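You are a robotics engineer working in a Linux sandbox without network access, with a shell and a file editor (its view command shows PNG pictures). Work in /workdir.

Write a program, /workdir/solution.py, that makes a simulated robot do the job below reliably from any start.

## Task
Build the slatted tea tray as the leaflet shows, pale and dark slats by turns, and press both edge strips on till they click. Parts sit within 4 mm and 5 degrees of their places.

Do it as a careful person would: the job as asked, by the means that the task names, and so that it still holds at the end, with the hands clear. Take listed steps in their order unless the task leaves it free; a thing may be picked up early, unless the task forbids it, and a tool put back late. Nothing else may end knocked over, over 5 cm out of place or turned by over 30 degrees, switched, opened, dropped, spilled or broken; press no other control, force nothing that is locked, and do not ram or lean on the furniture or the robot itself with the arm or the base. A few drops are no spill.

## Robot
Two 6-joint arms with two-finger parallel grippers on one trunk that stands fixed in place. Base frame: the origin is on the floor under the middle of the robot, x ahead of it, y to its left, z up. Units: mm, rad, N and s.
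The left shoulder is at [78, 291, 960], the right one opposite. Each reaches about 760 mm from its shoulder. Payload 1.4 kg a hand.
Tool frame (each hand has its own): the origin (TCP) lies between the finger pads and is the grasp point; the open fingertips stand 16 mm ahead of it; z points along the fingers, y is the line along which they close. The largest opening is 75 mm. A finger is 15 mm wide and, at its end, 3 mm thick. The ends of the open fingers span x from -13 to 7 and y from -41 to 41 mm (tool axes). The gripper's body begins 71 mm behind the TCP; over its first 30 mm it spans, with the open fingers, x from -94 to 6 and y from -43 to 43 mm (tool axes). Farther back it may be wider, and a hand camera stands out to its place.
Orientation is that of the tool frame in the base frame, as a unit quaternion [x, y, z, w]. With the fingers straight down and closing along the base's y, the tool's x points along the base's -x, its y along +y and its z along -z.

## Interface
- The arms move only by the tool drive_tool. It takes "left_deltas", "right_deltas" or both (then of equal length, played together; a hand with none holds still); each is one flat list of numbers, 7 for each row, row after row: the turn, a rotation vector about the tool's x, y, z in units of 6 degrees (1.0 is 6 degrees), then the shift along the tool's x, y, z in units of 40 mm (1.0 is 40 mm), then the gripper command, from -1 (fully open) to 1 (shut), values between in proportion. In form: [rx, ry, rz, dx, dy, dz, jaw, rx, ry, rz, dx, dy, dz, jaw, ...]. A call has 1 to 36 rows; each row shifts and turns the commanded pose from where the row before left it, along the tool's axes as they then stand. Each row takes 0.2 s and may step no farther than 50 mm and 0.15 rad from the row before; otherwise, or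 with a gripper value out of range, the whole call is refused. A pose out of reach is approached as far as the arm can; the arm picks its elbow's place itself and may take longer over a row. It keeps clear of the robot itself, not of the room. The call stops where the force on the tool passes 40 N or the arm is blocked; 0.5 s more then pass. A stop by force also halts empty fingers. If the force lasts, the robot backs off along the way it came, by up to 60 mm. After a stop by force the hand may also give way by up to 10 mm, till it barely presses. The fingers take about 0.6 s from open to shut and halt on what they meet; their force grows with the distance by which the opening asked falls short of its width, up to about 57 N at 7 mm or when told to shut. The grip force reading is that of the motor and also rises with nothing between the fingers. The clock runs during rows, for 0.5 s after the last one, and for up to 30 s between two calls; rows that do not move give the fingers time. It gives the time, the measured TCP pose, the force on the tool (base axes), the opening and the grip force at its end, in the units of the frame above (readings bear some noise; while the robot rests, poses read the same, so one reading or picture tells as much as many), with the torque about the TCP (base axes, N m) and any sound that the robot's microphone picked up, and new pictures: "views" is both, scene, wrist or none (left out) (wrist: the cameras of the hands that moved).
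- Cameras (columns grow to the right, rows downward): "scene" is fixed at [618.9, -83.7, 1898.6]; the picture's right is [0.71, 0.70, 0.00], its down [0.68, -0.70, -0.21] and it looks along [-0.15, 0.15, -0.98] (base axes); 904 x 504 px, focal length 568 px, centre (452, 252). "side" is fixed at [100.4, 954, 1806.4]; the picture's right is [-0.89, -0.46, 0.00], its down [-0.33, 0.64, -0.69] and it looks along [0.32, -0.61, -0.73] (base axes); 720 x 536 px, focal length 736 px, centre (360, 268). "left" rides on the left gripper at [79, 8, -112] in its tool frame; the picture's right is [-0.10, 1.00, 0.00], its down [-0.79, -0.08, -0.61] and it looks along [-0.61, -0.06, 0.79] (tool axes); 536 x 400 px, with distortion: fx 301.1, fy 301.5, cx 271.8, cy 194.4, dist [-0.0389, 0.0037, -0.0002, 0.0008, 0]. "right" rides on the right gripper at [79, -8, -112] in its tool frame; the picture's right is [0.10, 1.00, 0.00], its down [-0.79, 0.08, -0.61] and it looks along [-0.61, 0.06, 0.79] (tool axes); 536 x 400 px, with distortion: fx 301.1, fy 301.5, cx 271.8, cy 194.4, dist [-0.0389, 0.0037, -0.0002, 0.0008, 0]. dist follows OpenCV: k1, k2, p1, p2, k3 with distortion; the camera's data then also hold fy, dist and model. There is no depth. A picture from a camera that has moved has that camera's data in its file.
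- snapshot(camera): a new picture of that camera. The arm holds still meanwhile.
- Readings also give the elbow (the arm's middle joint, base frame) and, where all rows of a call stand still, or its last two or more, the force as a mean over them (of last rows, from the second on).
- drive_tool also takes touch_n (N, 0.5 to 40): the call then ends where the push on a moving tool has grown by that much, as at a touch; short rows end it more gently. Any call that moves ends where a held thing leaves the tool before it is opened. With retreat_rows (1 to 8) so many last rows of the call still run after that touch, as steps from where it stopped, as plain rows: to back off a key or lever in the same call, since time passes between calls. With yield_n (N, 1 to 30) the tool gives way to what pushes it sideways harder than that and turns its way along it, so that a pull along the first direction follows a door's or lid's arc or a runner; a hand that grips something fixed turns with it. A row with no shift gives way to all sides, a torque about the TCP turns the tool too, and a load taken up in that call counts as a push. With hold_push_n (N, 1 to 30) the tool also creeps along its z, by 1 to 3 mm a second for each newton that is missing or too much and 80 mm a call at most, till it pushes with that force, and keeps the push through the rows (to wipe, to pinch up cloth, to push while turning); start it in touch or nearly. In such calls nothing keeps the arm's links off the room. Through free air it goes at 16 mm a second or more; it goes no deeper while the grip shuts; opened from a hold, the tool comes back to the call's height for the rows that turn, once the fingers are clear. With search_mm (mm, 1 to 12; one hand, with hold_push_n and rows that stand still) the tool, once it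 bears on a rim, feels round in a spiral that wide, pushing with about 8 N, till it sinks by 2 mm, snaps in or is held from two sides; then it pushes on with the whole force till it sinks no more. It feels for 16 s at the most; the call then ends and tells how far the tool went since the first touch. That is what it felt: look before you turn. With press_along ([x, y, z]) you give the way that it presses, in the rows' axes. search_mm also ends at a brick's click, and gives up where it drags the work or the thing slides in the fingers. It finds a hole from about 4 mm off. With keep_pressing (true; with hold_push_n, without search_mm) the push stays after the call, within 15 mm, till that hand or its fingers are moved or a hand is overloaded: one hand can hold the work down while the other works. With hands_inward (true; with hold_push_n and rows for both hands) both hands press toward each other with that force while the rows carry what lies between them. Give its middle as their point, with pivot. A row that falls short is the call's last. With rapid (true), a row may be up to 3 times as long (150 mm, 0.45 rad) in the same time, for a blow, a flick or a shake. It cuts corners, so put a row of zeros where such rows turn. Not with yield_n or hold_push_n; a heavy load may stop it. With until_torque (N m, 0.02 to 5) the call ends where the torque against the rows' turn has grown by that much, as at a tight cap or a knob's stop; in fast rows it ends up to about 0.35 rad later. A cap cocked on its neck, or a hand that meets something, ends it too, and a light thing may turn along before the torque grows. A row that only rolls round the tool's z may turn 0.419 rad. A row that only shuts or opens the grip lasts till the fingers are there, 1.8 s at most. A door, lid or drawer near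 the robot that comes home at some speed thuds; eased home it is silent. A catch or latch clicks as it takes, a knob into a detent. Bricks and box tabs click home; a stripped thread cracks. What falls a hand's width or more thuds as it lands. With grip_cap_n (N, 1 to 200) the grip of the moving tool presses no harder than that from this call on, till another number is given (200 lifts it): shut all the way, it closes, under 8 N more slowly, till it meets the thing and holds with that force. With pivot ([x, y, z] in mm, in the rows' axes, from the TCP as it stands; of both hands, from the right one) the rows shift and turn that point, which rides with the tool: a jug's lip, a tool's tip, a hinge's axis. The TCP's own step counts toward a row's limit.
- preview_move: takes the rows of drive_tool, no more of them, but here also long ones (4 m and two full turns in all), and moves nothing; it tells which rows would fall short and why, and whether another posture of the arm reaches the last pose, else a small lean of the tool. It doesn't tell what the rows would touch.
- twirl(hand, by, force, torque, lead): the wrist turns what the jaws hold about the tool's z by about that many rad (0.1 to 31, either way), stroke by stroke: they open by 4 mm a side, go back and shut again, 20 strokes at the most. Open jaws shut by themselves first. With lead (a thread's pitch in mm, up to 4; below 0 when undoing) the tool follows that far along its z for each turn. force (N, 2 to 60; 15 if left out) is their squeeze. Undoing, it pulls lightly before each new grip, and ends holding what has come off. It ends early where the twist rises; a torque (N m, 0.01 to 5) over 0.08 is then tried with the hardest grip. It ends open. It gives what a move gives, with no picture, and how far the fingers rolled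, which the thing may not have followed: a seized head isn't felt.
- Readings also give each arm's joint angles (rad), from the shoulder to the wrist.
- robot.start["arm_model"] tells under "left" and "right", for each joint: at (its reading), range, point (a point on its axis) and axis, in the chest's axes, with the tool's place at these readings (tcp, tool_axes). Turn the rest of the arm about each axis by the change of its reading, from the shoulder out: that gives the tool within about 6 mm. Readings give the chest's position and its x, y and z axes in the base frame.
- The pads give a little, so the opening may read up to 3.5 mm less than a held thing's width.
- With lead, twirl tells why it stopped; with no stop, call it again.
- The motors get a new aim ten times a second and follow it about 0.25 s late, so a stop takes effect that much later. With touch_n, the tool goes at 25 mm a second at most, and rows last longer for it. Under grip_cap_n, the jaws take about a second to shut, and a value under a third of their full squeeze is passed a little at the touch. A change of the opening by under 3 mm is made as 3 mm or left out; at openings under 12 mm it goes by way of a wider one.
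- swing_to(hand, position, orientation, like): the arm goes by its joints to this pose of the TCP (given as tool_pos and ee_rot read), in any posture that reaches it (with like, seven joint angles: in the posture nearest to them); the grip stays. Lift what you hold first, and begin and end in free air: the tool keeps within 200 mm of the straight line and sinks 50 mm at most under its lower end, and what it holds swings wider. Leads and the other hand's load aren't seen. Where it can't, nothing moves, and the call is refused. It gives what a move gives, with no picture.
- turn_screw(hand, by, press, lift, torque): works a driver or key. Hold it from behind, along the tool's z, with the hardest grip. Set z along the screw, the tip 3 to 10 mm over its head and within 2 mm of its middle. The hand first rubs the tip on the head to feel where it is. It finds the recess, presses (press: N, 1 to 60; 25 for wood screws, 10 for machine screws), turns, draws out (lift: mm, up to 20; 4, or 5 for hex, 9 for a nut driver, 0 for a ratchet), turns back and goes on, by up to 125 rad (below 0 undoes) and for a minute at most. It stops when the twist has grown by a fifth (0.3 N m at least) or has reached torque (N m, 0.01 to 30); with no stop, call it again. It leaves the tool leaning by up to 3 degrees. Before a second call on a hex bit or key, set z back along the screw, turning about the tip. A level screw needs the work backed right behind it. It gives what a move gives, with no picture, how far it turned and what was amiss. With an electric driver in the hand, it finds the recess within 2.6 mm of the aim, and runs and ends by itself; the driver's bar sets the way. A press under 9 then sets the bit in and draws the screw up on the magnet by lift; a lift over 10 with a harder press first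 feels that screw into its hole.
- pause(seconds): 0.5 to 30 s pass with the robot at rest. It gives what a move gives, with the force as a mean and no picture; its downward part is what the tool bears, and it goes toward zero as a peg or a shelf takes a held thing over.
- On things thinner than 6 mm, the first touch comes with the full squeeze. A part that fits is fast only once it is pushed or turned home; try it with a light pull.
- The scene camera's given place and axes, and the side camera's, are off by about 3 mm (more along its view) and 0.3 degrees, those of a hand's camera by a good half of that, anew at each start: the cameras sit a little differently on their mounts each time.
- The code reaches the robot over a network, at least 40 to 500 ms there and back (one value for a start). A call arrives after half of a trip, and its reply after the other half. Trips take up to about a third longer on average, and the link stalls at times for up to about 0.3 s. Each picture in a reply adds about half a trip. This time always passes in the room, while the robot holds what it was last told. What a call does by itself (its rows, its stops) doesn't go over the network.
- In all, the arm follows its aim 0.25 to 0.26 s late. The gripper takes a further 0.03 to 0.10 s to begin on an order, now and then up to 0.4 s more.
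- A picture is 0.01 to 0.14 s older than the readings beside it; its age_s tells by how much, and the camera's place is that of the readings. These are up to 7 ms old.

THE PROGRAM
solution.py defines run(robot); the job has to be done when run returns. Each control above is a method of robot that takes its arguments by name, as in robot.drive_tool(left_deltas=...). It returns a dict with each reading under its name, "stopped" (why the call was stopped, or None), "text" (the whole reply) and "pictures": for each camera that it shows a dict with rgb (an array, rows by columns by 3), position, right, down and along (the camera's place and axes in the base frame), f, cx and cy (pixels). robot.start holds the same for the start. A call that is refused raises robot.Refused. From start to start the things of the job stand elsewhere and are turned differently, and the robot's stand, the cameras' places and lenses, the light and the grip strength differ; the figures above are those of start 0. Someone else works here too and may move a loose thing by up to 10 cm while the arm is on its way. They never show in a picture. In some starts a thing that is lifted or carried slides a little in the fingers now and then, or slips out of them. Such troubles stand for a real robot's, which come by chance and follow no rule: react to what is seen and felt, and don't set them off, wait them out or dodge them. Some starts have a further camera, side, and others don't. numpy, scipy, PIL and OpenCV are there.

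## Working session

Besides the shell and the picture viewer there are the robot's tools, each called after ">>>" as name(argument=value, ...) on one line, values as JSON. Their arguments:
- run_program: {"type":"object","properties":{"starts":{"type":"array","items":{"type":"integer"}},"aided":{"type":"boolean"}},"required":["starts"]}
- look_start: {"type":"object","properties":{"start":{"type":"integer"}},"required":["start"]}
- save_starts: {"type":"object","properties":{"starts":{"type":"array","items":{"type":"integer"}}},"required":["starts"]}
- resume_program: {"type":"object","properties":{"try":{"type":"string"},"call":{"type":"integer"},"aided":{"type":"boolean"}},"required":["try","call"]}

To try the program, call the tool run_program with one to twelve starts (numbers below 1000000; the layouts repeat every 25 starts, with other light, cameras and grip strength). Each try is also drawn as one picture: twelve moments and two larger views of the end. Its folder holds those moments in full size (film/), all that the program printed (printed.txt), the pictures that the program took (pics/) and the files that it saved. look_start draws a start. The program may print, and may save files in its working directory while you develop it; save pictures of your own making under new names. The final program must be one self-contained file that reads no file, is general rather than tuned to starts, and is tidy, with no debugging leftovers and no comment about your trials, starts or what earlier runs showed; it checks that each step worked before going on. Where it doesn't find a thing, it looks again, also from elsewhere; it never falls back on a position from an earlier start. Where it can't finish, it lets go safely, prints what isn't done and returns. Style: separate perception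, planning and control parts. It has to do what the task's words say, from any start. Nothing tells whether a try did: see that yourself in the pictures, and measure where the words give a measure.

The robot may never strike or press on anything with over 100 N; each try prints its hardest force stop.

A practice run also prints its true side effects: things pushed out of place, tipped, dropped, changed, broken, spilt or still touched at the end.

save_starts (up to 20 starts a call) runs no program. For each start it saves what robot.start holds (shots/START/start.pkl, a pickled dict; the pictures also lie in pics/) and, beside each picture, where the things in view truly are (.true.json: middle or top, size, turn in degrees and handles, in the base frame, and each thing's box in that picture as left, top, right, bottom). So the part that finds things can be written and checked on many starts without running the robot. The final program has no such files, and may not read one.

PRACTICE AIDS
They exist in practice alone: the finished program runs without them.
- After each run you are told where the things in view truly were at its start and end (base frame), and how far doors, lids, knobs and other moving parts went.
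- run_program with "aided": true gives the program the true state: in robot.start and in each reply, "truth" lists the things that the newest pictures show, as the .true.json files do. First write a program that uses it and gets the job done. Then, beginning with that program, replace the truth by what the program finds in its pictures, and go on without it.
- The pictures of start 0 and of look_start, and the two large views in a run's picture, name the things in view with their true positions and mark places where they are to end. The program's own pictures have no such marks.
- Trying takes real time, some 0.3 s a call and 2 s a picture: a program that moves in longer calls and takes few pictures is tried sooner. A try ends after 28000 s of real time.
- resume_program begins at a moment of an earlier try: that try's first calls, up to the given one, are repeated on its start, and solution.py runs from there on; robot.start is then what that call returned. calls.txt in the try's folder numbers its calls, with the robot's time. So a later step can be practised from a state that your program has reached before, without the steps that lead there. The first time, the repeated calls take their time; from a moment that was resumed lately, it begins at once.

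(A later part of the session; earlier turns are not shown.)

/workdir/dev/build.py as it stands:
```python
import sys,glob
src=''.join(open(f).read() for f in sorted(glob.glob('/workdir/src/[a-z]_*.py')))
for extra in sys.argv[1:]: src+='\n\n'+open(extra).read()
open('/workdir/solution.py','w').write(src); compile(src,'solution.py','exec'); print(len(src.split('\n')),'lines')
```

```bash
cd /workdir; ls; wc -l src/*; python3 dev/build.py; python3 dev/lint.py
```

```text
dev
pics
runs
shots
solution.py
src
src_old
start0
truth_all.txt
   162 src/a_head.py
   157 src/b_models.py
   318 src/c_fit.py
   152 src/d_survey.py
   139 src/e_kinematics.py
   333 src/f_world.py
   463 src/g_plan.py
   223 src/h_control.py
   522 src/i_job.py
  2469 total
2470 lines
unused ['_', '__len__', 'run']
undefined []
long []
```

```bash
cd /workdir; cat src/i_job.py
```

```text
# ======================================================================================
# Control: the hands' skills
# ======================================================================================

class Worker:
    """Carries out plans, looking before and after each step."""

    def __init__(self, robot):
        self.robot, self.world = robot, World(robot.start)
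        self.arms = {hand: Arm(robot, self.world, hand) for hand in self.world.hands}
        self.calibrated = False

    def look(self, *hands, lengthwise=None):
        return self.world.look({hand: self.arms[hand].picture() for hand in hands}, lengthwise)

    def look_for(self, part, *hands):
        """Looks, twice if need be, and makes sure that the part is where it is thought to be."""
        lengthwise = None if part.kind is FRAME else part
        if not any(self.look(*hands, lengthwise=lengthwise) and self.world.sees(part) for _ in range(2)):
            (part if part.state == LOOSE else self.world.frame).lose()
            raise Mishap(f"the {part.kind.name} is not where it was")

    def go(self, hand, tool):
        if np.linalg.norm((hand.pose - tool)[:3, 3]) > 25:
            self.arms[hand].travel(tool)

    def park(self, hand):
        self.go(hand, park_pose(hand))

    def approach(self, hand, tool, watch=None):
        """Goes over a pose, after the other hand has made way; that one may watch from a pose."""
        other = self.world.other(hand)

        def crowded(own, others):
            return hand.side * (own[1, 3] - others[1, 3]) < 200 and np.linalg.norm((own - others)[:2, 3]) < 330

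        if watch is not None:
            self.arms[other].set_opening(75)
        if watch is not None and not crowded(hand.pose, watch):
            self.go(other, watch)
        elif crowded(tool, other.pose):
            self.park(other)
        self.arms[hand].travel(tool)
        if watch is not None:
            self.go(other, watch)

    def survey(self):
        """Finds all that lies loose: with the fixed cameras, and what these miss with the hands' own."""
        world = self.world
        for hand in world.hands:
            self.park(hand)
        world.survey([world.fixed_view(name, self.robot.snapshot(camera=name)["pictures"][name])
                      for name in world.cameras])
        if world.those(LOST) or not self.calibrated:
            self.look_round()
        world.trust_unmoved()

    def look_round(self):
        """Each hand looks over its half of the table, which also calibrates it."""
        world = self.world
        for hand in world.hands:
            self.arms[hand].set_opening(75)
            for tool in lookout_poses(world, hand):
                self.arms[hand].travel(tool)
                picture = self.arms[hand].picture()
                if (world.look({hand: picture}) or self.calibrated) and world.those(LOST):
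                    world.seek([world.hand_view(hand, picture)])
            self.park(hand)
        self.calibrated = True

    def recover(self):
        """Frees both hands after a mishap, and finds out how things stand."""
        for hand in self.world.hands:
            self._back_off(hand)
        for hand in self.world.hands:
            if hand.load:
                self.put_down(hand).lose()
        self.survey()

    def _back_off(self, hand):
        arm = self.arms[hand]
        if arm.overstretched:
            arm.bend_elbow()
        arm.relax()
        if not hand.load and arm.jaw > 0.9 and hand.opening > 4:
            arm.open_to(hand.opening + 12)
        arm.rise()

    def withdraw(self):
        """Ends with the hands empty and clear of the work, as far as that can be done."""
        for hand, _ in itertools.product(self.world.hands, range(2)):
            try:
                if hand.load or hand.tips_height() < CLEAR_Z - TABLE_Z:
                    self._back_off(hand)
                if hand.load:
                    self.put_down(hand)
                self.park(hand)
            except Mishap as mishap:
                print(f"Setback: {mishap}")

    def put_down(self, hand, next_grasp=None):
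        """Lays the load wherever there is room, and returns it."""
        part, where = hand.load, plan_put_down(self.world, hand, next_grasp)
        if where is None:
            raise Mishap(f"there is no room to lay the {part.kind.name} down")
        self.lay_down(hand, where)
        return part

    def take(self, part, stance):
        hand, kind = stance.grasp.hand, part.kind
        arm = self.arms[hand]
        part.node.local = stance.where

        def tool(rise=0.0):
            return shifted(part.pose @ stance.grasp.tool, rise * UP)

        arm.set_opening(stance.opening)
        self.approach(hand, tool())
        self.look_for(part, hand)
        arm.slide(tool(kind.size[2] + 8), rests=1)
        self.look_for(part, hand)
        arm.settle(tool(kind.size[2] + 8), 1.5, 1.0 * DEG)
        arm.slide(tool(4), pace=8)
        arm.settle(tool(4), 2.0, 1.2 * DEG, tries=2, upright=0.7)
        self._touch_down(hand, tool(), on_table=kind is not PAN)
        if hand.pose[2, 3] > tool(7)[2, 3]:
            part.lose()
            raise Mishap(f"the fingers did not get down round the {kind.name}")
        arm.open_to(0)
        if abs(hand.opening - kind.grip_width) > 4:
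            part.lose()
            raise Mishap(f"the fingers did not close on the {kind.name}")
        hand.take_load(part)

    def _touch_down(self, hand, tool, on_table):
        """Lowers the fingertips till they rest lightly on what is under them."""
        arm = self.arms[hand]
        arm.trim[2] = -3.5
        arm.slide(shifted(tool, -6 * UP), pace=6)
        if on_table and abs(hand.tips_height()) < 6:
            hand.tips_on_table()
        arm.ease()

    def let_go(self, hand, opening):
        part, hand.load = hand.load, None
        self.arms[hand].open_to(opening)
        return part

    def lay_down(self, hand, where):
        """Sets the load on the table and lets go."""
        arm, part = self.arms[hand], hand.load
        self.approach(hand, hand.laying(where))
        self.look(hand, lengthwise=part)
        tool = hand.laying(where)
        arm.slide(shifted(tool, 8 * UP))
        if arm.lag > (20 if hand.load_tilt() < 10 * DEG else 45):
            self.world.foreign |= part.footprint(where)
            raise Mishap(f"something is in the way of the {part.kind.name}")
        arm.settle(shifted(tool, 8 * UP), 1.5, 0.7 * DEG, upright=4)
        arm.trim[2] = max(arm.trim[2], -9)
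        arm.slide(shifted(tool, -2.5 * UP), pace=5)
        rest = flat_pose(*part.pose[:2, 3], where[2, 3], yaw_of(part.pose))
        self.let_go(hand, part.kind.grip_width + 10).put(LOOSE, rest, lying(3, 2))
        arm.rise()
        self.look_for(part, hand)

    def carry_out(self, transfer):
        hand = transfer.take.grasp.hand
        self.take(transfer.part, transfer.take)
        if transfer.place is None:
            self.lay_down(hand, transfer.leave.where)
        else:
            self.seat(hand, transfer)

    def seat(self, hand, transfer):
        """Lines the load up over its place in the frame, works it in, and lets go."""
        world, arm, part, watcher = self.world, self.arms[hand], hand.load, self.world.other(hand)
        fitting = Fitting(world, part, transfer.place, transfer.leave.where)
        self.approach(hand, fitting.tool(fitting.hover()), watch_pose(watcher, fitting.pose[:3, 3]))
        for _ in range(4):
            self._line_up(hand, fitting)
            if self._lower_in(hand, fitting):
                break
            arm.slide(fitting.tool(fitting.hover(28)), pace=8, room=arm.CALM_ROOM)
        else:
            raise Mishap(f"the {part.kind.name} does not go in")
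        arm.ease()
        rest = shifted(fitting.pose, part.kind.rest_z * UP)
        self.let_go(hand, transfer.leave.opening).put(SEATED, rest, NEW_SEAT_SPREAD, world.frame.node)
        part.place, part.confirmed = transfer.place, False
        arm.rise()
        self.look_for(part, hand, watcher)
        part.confirmed = True

    def inspect(self, part):
        """Looks from both sides at a part that was let go in its place. If it is not there, seeks it on the table."""
        for hand in self.world.hands:
            self.arms[hand].set_opening(75)
            self.go(hand, watch_pose(hand, part.pose[:3, 3]))
        self.look_for(self.world.frame, *self.world.hands)
        part.confirmed = self.world.sees(part)
        if not part.confirmed:
            part.lose()
            self.survey()
        if part.state == LOST:
            raise Impasse(f"one {part.kind.name} does not lie right in the frame")

    def _look_at_load(self, hand):
        """Looks with both hands, twice if need be, and makes sure of the frame and the load."""
        world, part = self.world, hand.load
        for _ in range(2):
            frame_seen = self.look(hand, world.other(hand), lengthwise=part) and world.sees(world.frame)
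            if frame_seen and world.sees(part):
                return
        if frame_seen:
            raise Mishap(f"the {part.kind.name} has shifted in the fingers")
        world.frame.lose()
        raise Mishap("the frame is not where it was")

    def _line_up(self, hand, fitting):
        """Comes down over the place, and steers till both hands' cameras show the load in line."""
        arm, hover = self.arms[hand], fitting.hover()

        def in_line(tolerance):
            miss = fitting.offsets() - hover
            return (np.abs(miss[:, :2]) < tolerance).all() and miss[:, 2].mean() < 3 and np.ptp(miss[:, 2]) < 3

        self._look_at_load(hand)
        tool = fitting.tool(fitting.hover(-fitting.hover(0)[0, 2]))
        room = min(hand.room(tool), hand.room(fitting.tool(hover)))
        if room < 4 or clearance(self.world, tool, hand.opening) < -2 or hand.load_tilt() > 24 * DEG:
            raise Mishap(f"the {fitting.kind.name} lies askew in the fingers")
        for _ in range(3):
            for _ in range(3):
                if not in_line(1.0):
                    arm.steer(fitting.tool(hover))
                if arm.lag > 12:
                    raise Mishap(f"something is in the way of the {fitting.kind.name}")
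            self._look_at_load(hand)
            if in_line(2.5):
                break

    def _lower_in(self, hand, fitting):
        """Works the load in, and once more if the pictures show it caught but not down. Tells whether it is in."""
        for _ in range(2):
            if not self._work_in(self.arms[hand], fitting):
                return False
            self._look_at_load(hand)
            if fitting.is_down() or not fitting.inside().all():
                break
        return fitting.is_in()

    def _work_in(self, arm, fitting):
        """Lands the load lightly, again and again, till both ends are in and down. Tells whether they are."""
        misses = 0
        for _ in range(18):
            start, goal, doubtful = fitting.next_landing(misses)
            ends_in, height = fitting.inside().sum(), fitting.heights().max()

            def got_on():
                return fitting.inside().sum() > ends_in if ends_in < 2 else fitting.heights().max() < height - 4

            if misses or (ends_in < 2 and (fitting.heights() < start[:, 2] - 3)[doubtful].any()):
                arm.slide(shifted(fitting.tool(start), 9 * UP), pace=8)
            arm.slide(fitting.tool(goal), pace=5)
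            if fitting.is_down() and (not got_on() or fitting.heights().max() < fitting.kind.rest_z + 1.5):
                return True
            landed = fitting.offsets()
            arm.trim += 0.6 * miss_between(fitting.tool(landed), fitting.tool(np.c_[goal[:, :2], landed[:, 2]]))
            arm.trim[:2] = np.clip(arm.trim[:2], -6, 6)
            if not got_on():
                arm.follow([fitting.tool(offsets) for offsets in fitting.sweep(goal, doubtful)])
            misses = 0 if got_on() else misses + 1
            if misses == len(fitting.SEARCH):
                break
        return False

    def pull_frame(self, goal):
        """Grips a wall of the frame and slides it over the table toward the goal."""
        frame, pull = self.world.frame, plan_pull(self.world, goal)
        if pull is None:
            raise Mishap("no hand reaches the frame")
        hand, arm = pull.hand, self.arms[pull.hand]
        arm.set_opening(pull.opening)
        self.approach(hand, frame.pose @ pull.grip)
        self.look_for(frame, hand)
        arm.slide(shifted(frame.pose @ pull.grip, 22 * UP), pace=10)
        arm.settle(shifted(frame.pose @ pull.grip, 22 * UP), 2.0, 1.5 * DEG, tries=2)
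        arm.slide(frame.pose @ pull.grip, pace=8)
        arm.settle(frame.pose @ pull.grip, 2.5, 1.5 * DEG, tries=2)
        arm.open_to(0)
        if abs(hand.opening - pull.wall) > 4:
            raise Mishap("the fingers did not close on the frame's wall")
        held = inverse(hand.pose) @ frame.pose
        arm.slide(pull.goal @ pull.grip, pace=6)
        arm.settle(pull.goal @ pull.grip, 6.0, 2 * DEG, tries=2, upright=4, gain=0.9)
        arm.relax()
        reached = hand.pose @ held
        frame.put(LOOSE, flat_pose(*reached[:2, 3], TABLE_Z, yaw_of(reached)), lying(5, 3))
        arm.open_to(min(pull.opening, pull.wall + 16))
        arm.rise()
        self.look_for(frame, hand)

    def hook(self, part, push):
        """Draws a part nearer with the shut fingertips."""
        hand, planned = push.hand, part.pose
        arm = self.arms[hand]

        def tool(rise):
            return shifted(push.tool, (part.pose - planned)[:3, 3] + rise * UP)

        arm.set_opening(0)
        self.approach(hand, tool(0))
        for rise in (35, 18):
            self.look_for(part, hand)
            arm.slide(tool(rise), pace=8, rests=2)
        arm.settle(tool(18), 2.0, 1.5 * DEG)
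        arm.trim[2] = -3.5
        for depth in (8, 14, 20):
            arm.slide(tool(-depth), pace=5, rests=1)
            if hand.pose[2, 3] < tool(2)[2, 3]:
                break
        arm.slide(shifted(tool(-depth), push.shift), pace=6)
        part.lose()
        arm.slide(shifted(hand.pose, -6 * unit(push.shift) + 25 * UP))
        self.survey()

    def press_strip(self, part):
        """Presses on the middle of the strip, harder and harder, till it clicks home."""
        spot = np.array([0, 0, STRIP.size[2]])
        push = plan_press(self.world, transform(part.pose, spot))
        if push is None:
            raise Mishap("no hand reaches the edge strip")
        hand, arm = push.hand, self.arms[push.hand]
        arm.set_opening(0)
        self.approach(hand, push.tool)
        self.look_for(self.world.frame, hand)
        outward = unit((part.pose - self.world.frame.pose)[:3, 3] * (1, 1, 0))
        tool = fingertips_at(transform(part.pose, spot) + 3 * outward, push.tool[:3, :3])
        arm.slide(shifted(tool, 8 * UP))
        arm.settle(shifted(tool, 8 * UP), 2.0, 1.5 * DEG)
        arm.heard = ""
        try:
            part.vain_presses += arm.press(tool)
            arm.slide(shifted(tool, 18 * UP), pace=10)
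        finally:
            part.clicked = arm.heard_click()
        arm.rise()
        if not part.clicked:
            raise Mishap("the edge strip did not click")

    def turn_over(self, strip):
        """A strip looks alike from both sides, but clicks only the right way up. Lays it down turned over."""
        giver = self._lift_off(strip)
        taker = self.world.other(giver)
        handover = Handover(giver, taker)
        self.put_down(giver, handover.give)
        self.park(taker)
        stance = taking(self.world, strip, handover.give)
        if stance is None:
            raise Mishap("the edge strip cannot be taken so as to turn it over")
        self.take(strip, stance)
        self._hand_over(handover)
        self.park(giver)
        self.arms[taker].travel(handover.level_pose(taker))
        self.put_down(taker)

    def _lift_off(self, strip):
        """Draws a strip off its pegs, unless the frame comes along. Returns the hand that holds it."""
        frame, stance = self.world.frame, plan_take(self.world, strip)
        if stance is None:
            raise Impasse("no hand reaches the edge strip that does not click")
        hand, arm, seat = stance.grasp.hand, self.arms[stance.grasp.hand], inverse(frame.pose) @ strip.pose
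        strip.put(LOOSE, strip.pose, lying(1, 1))
        self.take(strip, stance)
        gripped = hand.pose
        arm.slide(shifted(gripped, 24 * UP), pace=3)
        if not (self.look(hand) and self.world.sees(frame)):
            arm.slide(gripped, pace=3)
            self.let_go(hand, stance.opening).put(SEATED, frame.pose @ seat, NEW_SEAT_SPREAD, frame.node)
            raise Mishap("the edge strip does not come off")
        strip.place, strip.vain_presses = None, 0
        return hand

    def _hand_over(self, handover):
        giver, taker = handover.give.hand, handover.receive.hand
        giving, receiving, aback = self.arms[giver], self.arms[taker], pose((0, 0, -70))
        giving.travel(handover.level_pose(giver))
        giving.travel(handover.offered)
        giving.settle(handover.offered, 3.0, 2 * DEG, upright=1)
        receiving.set_opening(75)
        receiving.travel(handover.accepted @ aback)
        receiving.slide(handover.accepted, pace=8)
        receiving.settle(handover.accepted, 3.0, 2 * DEG, upright=1)
        receiving.open_to(0)
        if abs(taker.opening - STRIP.grip_width) > 4:
            receiving.open_to(75)
            receiving.slide(handover.accepted @ aback)
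            self.park(taker)
            giving.travel(handover.level_pose(giver))
            raise Mishap("the other hand did not get hold of the edge strip")
        strip = self.let_go(giver, 75)
        strip.put(LOOSE, taker.pose @ inverse(handover.receive.tool), None)
        taker.take_load(strip)
        giving.slide(handover.offered @ aback)


# ======================================================================================
# The job
# ======================================================================================

class Job:
    MOST_STEPS, MOST_MISHAPS, MOST_PULLS = 120, 30, 6
    NEAR_ENOUGH, NEAR_FOR_STRIP, NEAR_FOR_PAN = 445, 480, 505       # of the frame's middle, ahead of the robot

    def __init__(self, robot):
        self.worker = Worker(robot)
        self.world = self.worker.world
        self.pulls = 0

    def open_places(self, kind):
        filled = [part.place for part in self.world.those(SEATED, kind)]
        return [place for place in range(kind.count) if place not in filled]

    def make_room(self, kind):
        """One step toward having the frame where the hands reach all of it. Tells whether one was taken.

        The strips that lie before the frame are laid aside. While there is no room for that, the
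        first parts go in where the frame stands, or else the strips and the frame close up.
        """
        world, worker, x = self.world, self.worker, self.world.frame.pose[0, 3]
        strips = sorted(world.those(LOOSE, STRIP), key=lambda part: part.pose[0, 3])
        near_enough = self.NEAR_FOR_STRIP if world.those(SEATED, PALE_SLAT) else self.NEAR_ENOUGH
        if x < near_enough or self.pulls >= self.MOST_PULLS:
            return False
        way = frame_way(world, frame_spot(world, strips))
        strips = [strip for strip in strips if (strip.footprint() & grown(way, 16)).any()]
        for strip in reversed(strips):
            transfer = plan_relay(world, strip, self.open_places(STRIP), grown(way, 12))
            if transfer and transfer.leave.cost < 0.5:
                worker.carry_out(transfer)
                return True
        transfer = plan_direct(world, kind, self.open_places(kind)) if strips and kind in (PAN, BEARER) else None
        if transfer and transfer.leave.grasp.hand.room(transfer.leave.tool) > 18:
            worker.carry_out(transfer)
            return True
        goal = frame_spot(world)
        for strip in strips if goal[0, 3] > self.NEAR_FOR_PAN else ():
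            spot = front_spot(world, strip)
            transfer = None if spot is None else plan_move(world, strip, spot)
            if transfer:
                worker.carry_out(transfer)
                return True
        if goal[0, 3] > x - 15:
            return False
        self.pulls += 1
        worker.pull_frame(goal)
        return True

    def advance(self, kind):
        """One step toward having a further part of this kind in the frame."""
        world, places = self.world, self.open_places(kind)
        parts = sorted(world.those(LOOSE, kind), key=lambda part: part.pose[0, 3])
        if not parts:
            raise Mishap(f"one {kind.name} is not to be seen")
        transfer = plan_direct(world, kind, places) or plan_relay(world, parts[0], places)
        part = transfer.part if transfer else parts[0]
        push = plan_hook(world, part) if transfer is None or transfer.take.at_full_stretch else None
        if push and (transfer is None or push.cost < 3):
            self.worker.hook(part, push)
        elif transfer:
            self.worker.carry_out(transfer)
        else:
            raise Mishap(f"one {kind.name} is out of reach")

    def step(self):
        """Does the next thing. Tells whether there was one."""
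        if self.world.frame.state == LOST:
            raise Mishap("the frame is not to be seen")
        kinds = [kind for kind in LEAFLET_ORDER if self.open_places(kind)]
        unconfirmed = [part for part in self.world.those(SEATED) if not part.confirmed]
        unpressed = [part for part in self.world.those(SEATED, STRIP) if not part.clicked]
        if unconfirmed:
            self.worker.inspect(unconfirmed[0])
        elif unpressed and kinds in ([], [STRIP]):
            remedy = self.worker.press_strip if unpressed[0].vain_presses < 2 else self.worker.turn_over
            remedy(unpressed[0])
        elif kinds and not self.make_room(kinds[0]):
            self.advance(kinds[0])
        return bool(kinds or unconfirmed or unpressed)

    def do(self):
        mishaps, action = 0, self.worker.survey
        for _ in range(self.MOST_STEPS):
            try:
                if action:
                    action()
                action = None
                if not self.step():
                    break
            except Mishap as mishap:
                print(f"Setback: {mishap}")
                mishaps, action = mishaps + 1, self.worker.recover
                if mishaps > self.MOST_MISHAPS:
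                    break
            except Impasse as impasse:
                print(f"Stopping: {impasse}")
                break
        self.worker.withdraw()
        self.report()

    def report(self):
        undone = [f"{len(self.open_places(kind))} x {kind.name} not in place"
                  for kind in LEAFLET_ORDER if self.open_places(kind)]
        undone += ["edge strip not clicked home" for part in self.world.those(SEATED, STRIP) if not part.clicked]
        print("Not done: " + "; ".join(undone) if undone else "The tray is built.")


def run(robot):
    Job(robot).do()
```

```bash
cd /workdir; cat src/g_plan.py
```

```text
# ======================================================================================
# Planning: grasps, free spots and pushes
# ======================================================================================

HALF_TURN = flat_pose(0, 0, 0, np.pi)
CLEAR_Z = TABLE_Z + PEG_Z + 16      # over the kit's parts
HIGH_Z = TABLE_Z + 195              # over other things on the table
CEILING_Z = TABLE_Z + 235           # up to which the wrist can keep the fingers pointing down
NEAREST_X = 418.0                   # to which the frame's middle is drawn
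FAR = 1e3


def clearance(world, tool, opening, ignore=()):
    """The least distance from a hand, coming straight down to a pose, to the things round it."""
    points = transform(tool, hand_points(opening))
    if world.foreign[cells_of(points)].any():
        return -FAR
    least = transform(tool, BODY_POINTS)[:, 2].min() - TABLE_Z
    points = np.vstack([points + rise * UP for rise in (4, 25, 50)])
    points = points[points[:, 2] < CLEAR_Z]
    for part in world.known():
        if part not in ignore and part.state != HELD and len(points):
            local = transform(inverse(part.pose), points)
            local = local[part.shape.bounds.depth(local) < 10]
            least = min(least, part.shape.depth(local).min()) if len(local) else least
    return least


def shortfall(value, enough, least):
    """A cost that grows from 0 where there is enough to 1 at the least, and is infinite below."""
    return np.inf if value < least else max(0.0, (enough - value) / (enough - least)) ** 2


@dataclass(frozen=True)
class Grasp:
    """The fingers across a part, so far from its middle toward the hand's camera."""

    hand: Hand
    kind: Kind
    offset: float
    pitch: float

    @property
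    def tool(self):
        """The tool's pose in the part's frame."""
        height = self.kind.tips_z + 16 * np.cos(self.pitch) + 7 * abs(np.sin(self.pitch))
        return pose((-self.offset - 12 * np.sin(self.pitch), 0, height), hand_axes(0, self.pitch))

    @property
    def cost(self):
        return ((self.pitch - 12 * DEG) / (22 * DEG)) ** 2 + 0.6 * (self.offset / self.kind.grip_range) ** 2


@dataclass
class Stance:
    """A grasp at one pose of a part, with the opening that fits there."""

    grasp: Grasp
    where: np.ndarray
    opening: float
    cost: float

    @property
    def tool(self):
        return self.where @ self.grasp.tool

    @property
    def at_full_stretch(self):
        hand = self.grasp.hand
        return hand.room(self.tool) < 13 and hand.kinematics.polar(self.tool)[1] > 500


def usual_grasps(world, kind):
    return [Grasp(hand, kind, share * kind.grip_range, pitch) for hand in world.hands
            for share in (-0.5, 0, 0.33, 0.66, 1) for pitch in np.arange(5 * DEG, kind.most_pitch + 0.01, 5 * DEG)]


def awkward_grasps(world, kind):
    """Grasps that will do to bring a part nearer: also by its end, and with the hand leaning far."""
    end = kind.grip_range if kind is PAN else min(kind.size[0] / 2 - 12, 90)
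    return [Grasp(hand, kind, share * end, pitch * DEG) for hand in world.hands
            for share in (-1, -0.6, -0.3, 0, 0.3, 0.6, 0.8, 1) for pitch in (5, 15, 25, 32, 38, 43, 47)]


def stance(world, part, grasp, where, gaps, least_room, rise=0.0):
    """The better of the two ways round to have this grasp on the part at a pose, or None."""
    options = []
    for turned in (where, where @ HALF_TURN):
        tool = turned @ grasp.tool
        if grasp.hand.kinematics.solve(tool)[1] < -25:
            continue
        room = grasp.hand.room(tool)
        room = min(room, grasp.hand.room(shifted(tool, rise * UP))) if rise and room >= least_room else room
        for gap in gaps if room >= least_room else ():
            opening = grasp.kind.grip_width + 2 * gap
            clear = clearance(world, tool, opening, [part])
            cost = 2 * shortfall(room, 22, least_room) + shortfall(clear, 5, 1) + 0.08 * (gaps[0] - gap)
            options.append(Stance(grasp, turned, opening, cost))
            if clear > 5:
                break
    return min((option for option in options if option.cost < np.inf), key=lambda option: option.cost, default=None)


def taking(world, part, grasp, where=None):
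    return stance(world, part, grasp, part.pose if where is None else where, (9, 6, 4), 9)


def setting(world, part, grasp, where, rise=0.0):
    return stance(world, part, grasp, where, (4,), 8, rise)


def place_pose(world, kind, place):
    return world.frame.pose @ kind.places[place]


def seating(world, part, grasp, place):
    rise = max(part.kind.entry_z, WALL_Z) + 5 - part.kind.places[place][2, 3]
    return setting(world, part, grasp, place_pose(world, part.kind, place), rise)


@dataclass
class Transfer:
    """One hand takes a part and sets it down: in a place of the frame, or on the table."""

    part: Part
    take: Stance
    leave: Stance
    place: int = None

    @property
    def cost(self):
        return self.take.cost + self.leave.cost + self.take.grasp.cost


def cheapest(options):
    return min(options, key=lambda option: option.cost, default=None)


def plan_direct(world, kind, places):
    """The easiest way to bring a loose part of this kind straight into one of these places."""
    parts, options = world.those(LOOSE, kind), []
    for grasp in usual_grasps(world, kind) if parts else ():
        takes = [(part, take) for part in parts for take in [taking(world, part, grasp)] if take]
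        for place in places if takes else ():
            leave = seating(world, parts[0], grasp, place)
            options += [Transfer(part, take, leave, place) for part, take in takes if leave]
    return cheapest(options)


def plan_take(world, part):
    """The easiest way to take a part where it lies."""
    takes = (taking(world, part, grasp) for grasp in usual_grasps(world, part.kind))
    return min(filter(None, takes), key=lambda take: take.cost + take.grasp.cost, default=None)


def plan_move(world, part, where):
    """The easiest way to lay a part at a pose on the table."""
    takes = (taking(world, part, grasp) for grasp in usual_grasps(world, part.kind) + awkward_grasps(world, part.kind))
    pairs = [(take, setting(world, part, take.grasp, where)) for take in takes if take]
    return cheapest([Transfer(part, take, leave) for take, leave in pairs if leave])


def free_spots(world, part, margin, reserved=False):
    """Poses on the table where the part would lie this far from all else, and from reserved cells."""
    free = np.minimum(world.free_distance([part], reserved) - margin, distance_inside(world.table) - 12)
    spots = GRID[::6, ::6].reshape(-1, 2)
    spine = np.linspace(-0.5, 0.5, 13) * (part.kind.size[0] - part.kind.size[1])
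    for yaw in np.arange(0, np.pi, 15 * DEG):
        line = spots[:, None] + np.outer(spine, (np.cos(yaw), np.sin(yaw)))
        for x, y in spots[free[cells_of(line)].min(axis=1) > part.kind.size[1] / 2]:
            yield flat_pose(x, y, TABLE_Z, yaw)


def plan_put_down(world, hand, next_grasp=None):
    """The nearest free spot where a hand can lay its load as it holds it, and a further grasp reaches it."""
    part = hand.load

    def effort(where):
        radius, turn = np.linalg.norm(where[:2, 3] - hand.kinematics.base), wrap(yaw_of(where) - yaw_of(part.pose))
        return ((radius - 450) / 90) ** 2 + turn ** 2 + np.linalg.norm((where - part.pose)[:2, 3]) / 200

    for margin, room, clear in ((48, 12, 4), (14, 12, 4), (6, 5, 0)):
        spots = [where @ turn for where in free_spots(world, part, margin) for turn in (np.eye(4), HALF_TURN)]
        for where in sorted(spots, key=effort)[:600]:
            tool = hand.laying(where)
            if hand.room(tool) <= room or clearance(world, tool, part.kind.grip_width + 12) <= clear:
                continue
            again = next_grasp and taking(world, part, next_grasp, where)
            if not next_grasp or again and again.cost < 0.5:
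                return where
    return None


def plan_relay(world, part, places, reserved=False):
    """A way to lay a part where a hand can take it on to one of the places."""
    takes = [take for grasp in awkward_grasps(world, part.kind) for take in [taking(world, part, grasp)] if take]
    takes = sorted(takes, key=lambda take: take.cost + 0.5 * take.grasp.cost)[:3]
    seats = [seating(world, part, grasp, place) for grasp in usual_grasps(world, part.kind) for place in places]
    best_by_pitch = {}
    for seat in sorted(filter(None, seats), key=lambda seat: seat.cost + seat.grasp.cost):
        best_by_pitch.setdefault(seat.grasp.pitch, seat)
    seats = list(best_by_pitch.values())
    if not takes or not seats:
        return None

    def awkwardness(where):
        total = np.linalg.norm((where - part.pose)[:2, 3]) / 400
        for grasp in (takes[0].grasp, seats[0].grasp):
            out = where[:2, 3] - grasp.hand.kinematics.base
            total += ((np.linalg.norm(out) - 450) / 90) ** 2 + 0.3 * np.sin(yaw_of(where) - np.arctan2(*out[::-1])) ** 2
        return total

    options = []
    for where in sorted(free_spots(world, part, 22, reserved), key=awkwardness)[:400]:
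        again = ((taking(world, part, seat.grasp, where), seat) for seat in seats)
        onward = min((Transfer(part, take, seat).cost for take, seat in again if take), default=None)
        for take in takes if onward is not None else ():
            leave = setting(world, part, take.grasp, where)
            if leave:
                options.append((leave.cost + onward + take.cost + 0.02 * len(options), Transfer(part, take, leave)))
                break
        if len(options) >= 20:
            break
    return min(options, key=lambda option: option[0])[1] if options else None


class Fitting:
    """The way of a held part into a place, told by how far its two bearing points lie from theirs.

    Such offsets are two rows of along, across and up. The end under the hand's camera goes in
    first, well clear of the wall before it, and is then drawn up to that wall to let in the other.
    """

    TILT, STEP, CAUGHT = np.array([0.0, 8.5]), 9.0, 4.0
    SEARCH = (0, 0, 1.2, -1.2, 2.4, -2.4)       # across, after so many landings that missed

    def __init__(self, world, part, place, where):
        self.world, self.part, self.kind, self.place = world, part, part.kind, place
        self.local = part.kind.places[place]
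        if where[:3, 0] @ self.pose[:3, 0] < 0:
            self.local = self.local @ HALF_TURN
        self.entry = self.kind.entry_z - self.local[2, 3]

    @property
    def pose(self):
        return self.world.frame.pose @ self.local

    def offsets(self):
        points = np.outer(SIDES, (self.kind.bearing, 0, 0))
        return transform(inverse(self.pose) @ self.part.pose, points) - points

    def heights(self):
        return self.offsets()[:, 2]

    def tool(self, offsets):
        """The pose of the tool that has the part at these offsets."""
        _, across, up = (offsets[1] - offsets[0]) / (2 * self.kind.bearing)
        return self.pose @ pose(offsets.mean(axis=0), rotation((0, -up, across))) @ inverse(self.part.node.local)

    def hover(self, rise=5.0):
        """The offsets at which the part is lined up, clear of walls and pegs."""
        height = max(self.kind.entry_z, WALL_Z) + rise - self.local[2, 3]
        return np.c_[np.full(2, self.kind.end_room), np.zeros(2), height + self.TILT]

    def inside(self):
        return self.heights() < self.entry - self.CAUGHT

    def next_landing(self, misses):
        """The offsets from which the next landing starts, those it aims at, and which ends are in doubt.

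        As the wrist trails a tilt, a second end that keeps missing is aimed ever deeper.
        """
        heights, inside, room = self.heights(), self.inside(), self.kind.end_room
        if inside.all():
            along, doubtful = 0.0, np.ones(2, bool)
            start, goal = np.full(2, heights.max() + 3), np.full(2, max(heights.max() - 14, self.kind.rest_z - 7))
        elif inside.any():
            along, doubtful = -room if inside[0] else room, ~inside
            deeper = doubtful * 2 * self.kind.bearing * min(misses, 3) * 0.6 * DEG
            start, goal = self.entry + np.where(inside, -self.STEP - 1, 4), self.entry - self.STEP - deeper
        else:
            along, doubtful = room, np.ones(2, bool)
            start, goal = self.entry + 3 + self.TILT, self.entry - self.STEP + self.TILT
        flat = np.c_[np.full(2, along), self.SEARCH[misses] * doubtful]
        return np.c_[flat, start], np.c_[flat, goal], doubtful

    def sweep(self, goal, doubtful):
        """Offsets that wipe the doubtful ends to and fro across their openings, or round them for pegs."""
        phases = np.linspace(0, 4 * np.pi, 17)[1:]
        sizes = np.interp(phases, (0, 1.5, 6, 4 * np.pi), (3, 6.5, 6, 0))
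        wipes = np.c_[sizes * np.cos(phases) * (self.kind.end_room == 0) * 0.7, sizes * np.sin(phases), 0 * phases]
        return [goal + np.outer(doubtful, wipe) for wipe in wipes]

    def is_down(self):
        return self.heights().max() < self.kind.rest_z + self.kind.leeway

    def is_in(self):
        return self.is_down() and (np.abs(self.offsets()[:, :2]) < (7, 3.5)).all()


def front_spot(world, strip):
    """The pose nearest the robot at which a strip can lie before the frame, leaving finger room."""
    free = np.minimum(world.free_distance([strip]) - 14, distance_inside(world.table) - 9)
    spine = np.c_[np.zeros(19), np.linspace(-130, 130, 19)]
    sideways = sorted(np.arange(-60, 61, 10), key=abs)
    for x, shift in itertools.product(np.arange(GRID[0, 0, 0], strip.pose[0, 3] - 8, 2.0), sideways):
        y = world.frame.pose[1, 3] + shift
        if free[cells_of(spine + (x, y))].min() > STRIP.size[1] / 2:
            return flat_pose(x, y, TABLE_Z, 90 * DEG)
    return None


def frame_spot(world, ignore=()):
    """The pose nearest the robot to which the frame can be drawn, square to it, leaving finger room."""
    frame, options = world.frame, []
    yaw = yaw_of(frame.pose) + wrap(90 * DEG - yaw_of(frame.pose), np.pi)
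    wanted = {STRIP: 26, BEARER: 22}
    gaps = [(distance_inside(~part.footprint()), wanted.get(part.kind, 8), 3 if part.kind is STRIP else 1)
            for part in world.those(LOOSE) if part is not frame and part not in ignore]
    gaps += [(distance_inside(world.table), 10, 3), (distance_inside(~world.foreign), 10, 3)]
    body = np.array([*itertools.product(np.linspace(-1, 1, 31), np.linspace(-1, 1, 19), [0])]) * FRAME.size / 2
    x, y = frame.pose[:2, 3]
    for nearer, aside in itertools.product(np.arange(0, max(x - NEAREST_X, 1), 4), np.arange(-40, 41, 5)):
        way = [flat_pose(x - share * nearer, y + share * aside, TABLE_Z, yaw) for share in (0.5, 1)]
        cells = cells_of([transform(where, body) for where in way])
        lacks = [(max(0, gap - distance[cells].min()), gap, weight) for distance, gap, weight in gaps]
        crowding = sum(weight * lack + FAR * (lack > gap) for lack, gap, weight in lacks)
        off_centre = 0.1 * abs(y + aside) + 0.4 * max(0, abs(y + aside - 50) - 80)
        options.append((0.15 * abs(aside) + off_centre + 1.5 * crowding - nearer, way[-1]))
    return min(options, key=lambda option: option[0])[1]


def frame_way(world, goal):
    """The cells over which the frame passes on its way to a goal."""
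    return fill_hull(np.vstack([transform(where, FRAME.shape.bounds.corners) for where in (world.frame.pose, goal)]))


@dataclass
class Pull:
    """A grip on a wall of the frame, in the frame's axes, and the pose to which it draws the frame."""

    hand: Hand
    grip: np.ndarray
    wall: float
    opening: float
    goal: np.ndarray
    cost: float


def plan_pull(world, goal):
    """The best way to draw the frame toward a goal: by a long wall, or end by end once slats are in it."""
    now, holds, options = world.frame.pose, [], []
    for side, along in () if world.those(SEATED, PALE_SLAT) else itertools.product(SIDES, (-30, 0, 30)):
        hold = flat_pose(along, side * (INNER_Y + HALF_WIDTH) / 2, WALL_Z - 1)
        holds.append((hold, HALF_WIDTH - INNER_Y, 10, goal, (along / 30) ** 2))
    for end in SIDES:
        hold, pivot = flat_pose(end * (INNER_X + HALF_LENGTH) / 2, 0, WALL_Z + 2, 90 * DEG), pose((-end * 110, 0, 0))
        way = (inverse(now) @ goal @ hold)[1, 3]
        swung = now @ pivot @ flat_pose(0, 0, 0, end * np.clip(way, -60, 60) / 253) @ inverse(pivot)
        holds.append((hold, HALF_LENGTH - INNER_X, 4, swung, 30 - abs(way) / 10))
    for (hold, wall, gap, where, cost), hand in itertools.product(holds, world.hands):
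        for turn, pitch in itertools.product((0, np.pi), (10, 18, 25, 32)):
            grip, opening = hold @ pose(axes=hand_axes(turn, pitch * DEG)), wall + 2 * gap
            room = min(hand.room(now @ grip), hand.room(where @ grip))
            if room > 4 and clearance(world, now @ grip, opening, [world.frame]) > 2:
                total = cost + 2 * shortfall(room, 22, 4) + (pitch / 30) ** 2
                options.append(Pull(hand, grip, wall, opening, where, total))
    return cheapest(options)


def fingertips_at(point, axes):
    return pose(point - axes @ TIP, axes)


@dataclass
class Push:
    """The shut fingertips go down at one pose and then along the table by a shift."""

    hand: Hand
    tool: np.ndarray
    shift: np.ndarray
    cost: float


def plan_hook(world, part):
    """A push that brings a part which lies beyond any grasp nearer: from behind it, or else on its end.

    At full stretch the fingertips may land on the part's far edge, as pressing down carries them past it.
    """
    hand = min(world.hands, key=lambda hand: np.linalg.norm(part.pose[:2, 3] - hand.kinematics.base))
    out = np.r_[part.pose[:2, 3] - hand.kinematics.base, 0]
    along, across = (part.pose[:3, k] * np.sign(part.pose[:3, k] @ out) for k in (0, 1))
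    length, width = part.kind.size[:2] / 2
    radius, out = np.linalg.norm(out), unit(out)
    slant = along @ out
    spots = ((0, np.clip(radius - 460, 50, 130), 6 * slant ** 2), (0.35, 80, 1.5), (0.75, 60, 2))
    pushes = [(-share * length * along + (width + behind) * across, -unit(across + out), reach, cost + extra)
              for behind, extra in ((11, 0), (7, 0.6), (4, 1.5), (1, 3), (-2, 4.5)) for share, reach, cost in spots]
    pushes += [(end * (length + 14) * along - 2 * across, -unit(end * along + 0.6 * across), 55, 9 + end * slant)
               for end in SIDES]
    on_table, options = distance_inside(world.table) > 30, []
    pushes = [push for push in pushes if on_table[cells_of(part.pose[:3, 3] + push[1] * push[2])]]
    for (offset, way, reach, cost), lean, spin in itertools.product(pushes, range(10, 62, 3), (-85, 85)):
        point = part.pose[:3, 3] + offset + 4.5 * UP
        heading = np.arctan2(*(point[:2] - hand.kinematics.base)[::-1])
        tool = fingertips_at(point, hand_axes(heading, lean * DEG) @ rotation((0, 0, spin * DEG)))
        if hand.kinematics.solve(tool)[1] < -25 or way @ tool[:3, 0] < -0.5:
            continue
        cost += shortfall(hand.room(tool), 14, 4) + (lean / 40) ** 2
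        if cost < np.inf:
            clear = min(clearance(world, shifted(tool, share * reach * way), 0, [part]) for share in (0, 0.5))
            options.append(Push(hand, tool, reach * way, cost + shortfall(clear, 5, 0)))
    return cheapest([option for option in options if option.cost < np.inf])


def plan_press(world, point):
    """The hand and pose whose shut fingertips press most squarely on a point."""
    options = []
    for hand, yaw, pitch in itertools.product(world.hands, range(-60, 61, 30), range(8, 41, 4)):
        heading = np.arctan2(*(point[:2] - hand.kinematics.base)[::-1])
        axes = hand_axes(heading, pitch * DEG) @ rotation((0, 0, yaw * DEG))
        tool = fingertips_at(point, axes)
        cost = shortfall(hand.room(tool), 25, 6) + (pitch / 20) ** 2 + (yaw / 90) ** 2
        options.append(Push(hand, tool, -UP, cost))
    return cheapest([option for option in options if option.cost < np.inf])


class Handover:
    """One hand holds a strip on end, and the other takes it from its underside."""

    SPOT, PITCH = np.array([400.0, 0.0, TABLE_Z + 250]), -15 * DEG

    def __init__(self, giver, taker):
        self.give, self.receive = Grasp(giver, STRIP, 25, self.PITCH), Grasp(taker, STRIP, -25, self.PITCH)
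        on_end = pose(self.SPOT, hand_axes(-giver.side * 90 * DEG, 90 * DEG) @ DOWN)
        underside = on_end @ pose((0, 0, STRIP.size[2]), rotation((np.pi, 0, 0)))
        self.offered = on_end @ self.give.tool
        self.accepted = underside @ self.receive.tool @ pose((0, 0, 10))

    def level_pose(self, hand):
        """A pose beside the spot, with the strip level and high enough to be swung on end."""
        return pose(self.SPOT + (0, hand.side * 40, -30), hand_axes(-hand.side * 90 * DEG, self.PITCH))


def park_pose(hand):
    return hand.kinematics.from_polar(hand.side * 62 * DEG, 250, 990, 0, 5 * DEG)


def watch_pose(hand, point, distance=275.0):
    """A pose from which the hand's camera looks at a point from the hand's own side."""
    bearing = -hand.side * 58 * DEG
    position = point[:2] - distance * np.array([np.cos(bearing), np.sin(bearing)])
    return pose(np.r_[position, TABLE_Z + 190], hand_axes(bearing, 28 * DEG))


def lookout_poses(world, hand):
    """Poses from which a hand's camera surveys its half of the table."""
    y = world.frame.pose[1, 3] if world.frame.state != LOST else 0.0
    lookouts = ((390, 130, 200, 30, 10), (420, 230, 150, 85, 15), (500, 270, 200, 0, 25))
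    return [pose((x, y + hand.side * aside, TABLE_Z + height), hand_axes(-hand.side * yaw * DEG, pitch * DEG))
            for x, aside, height, yaw, pitch in lookouts]
```

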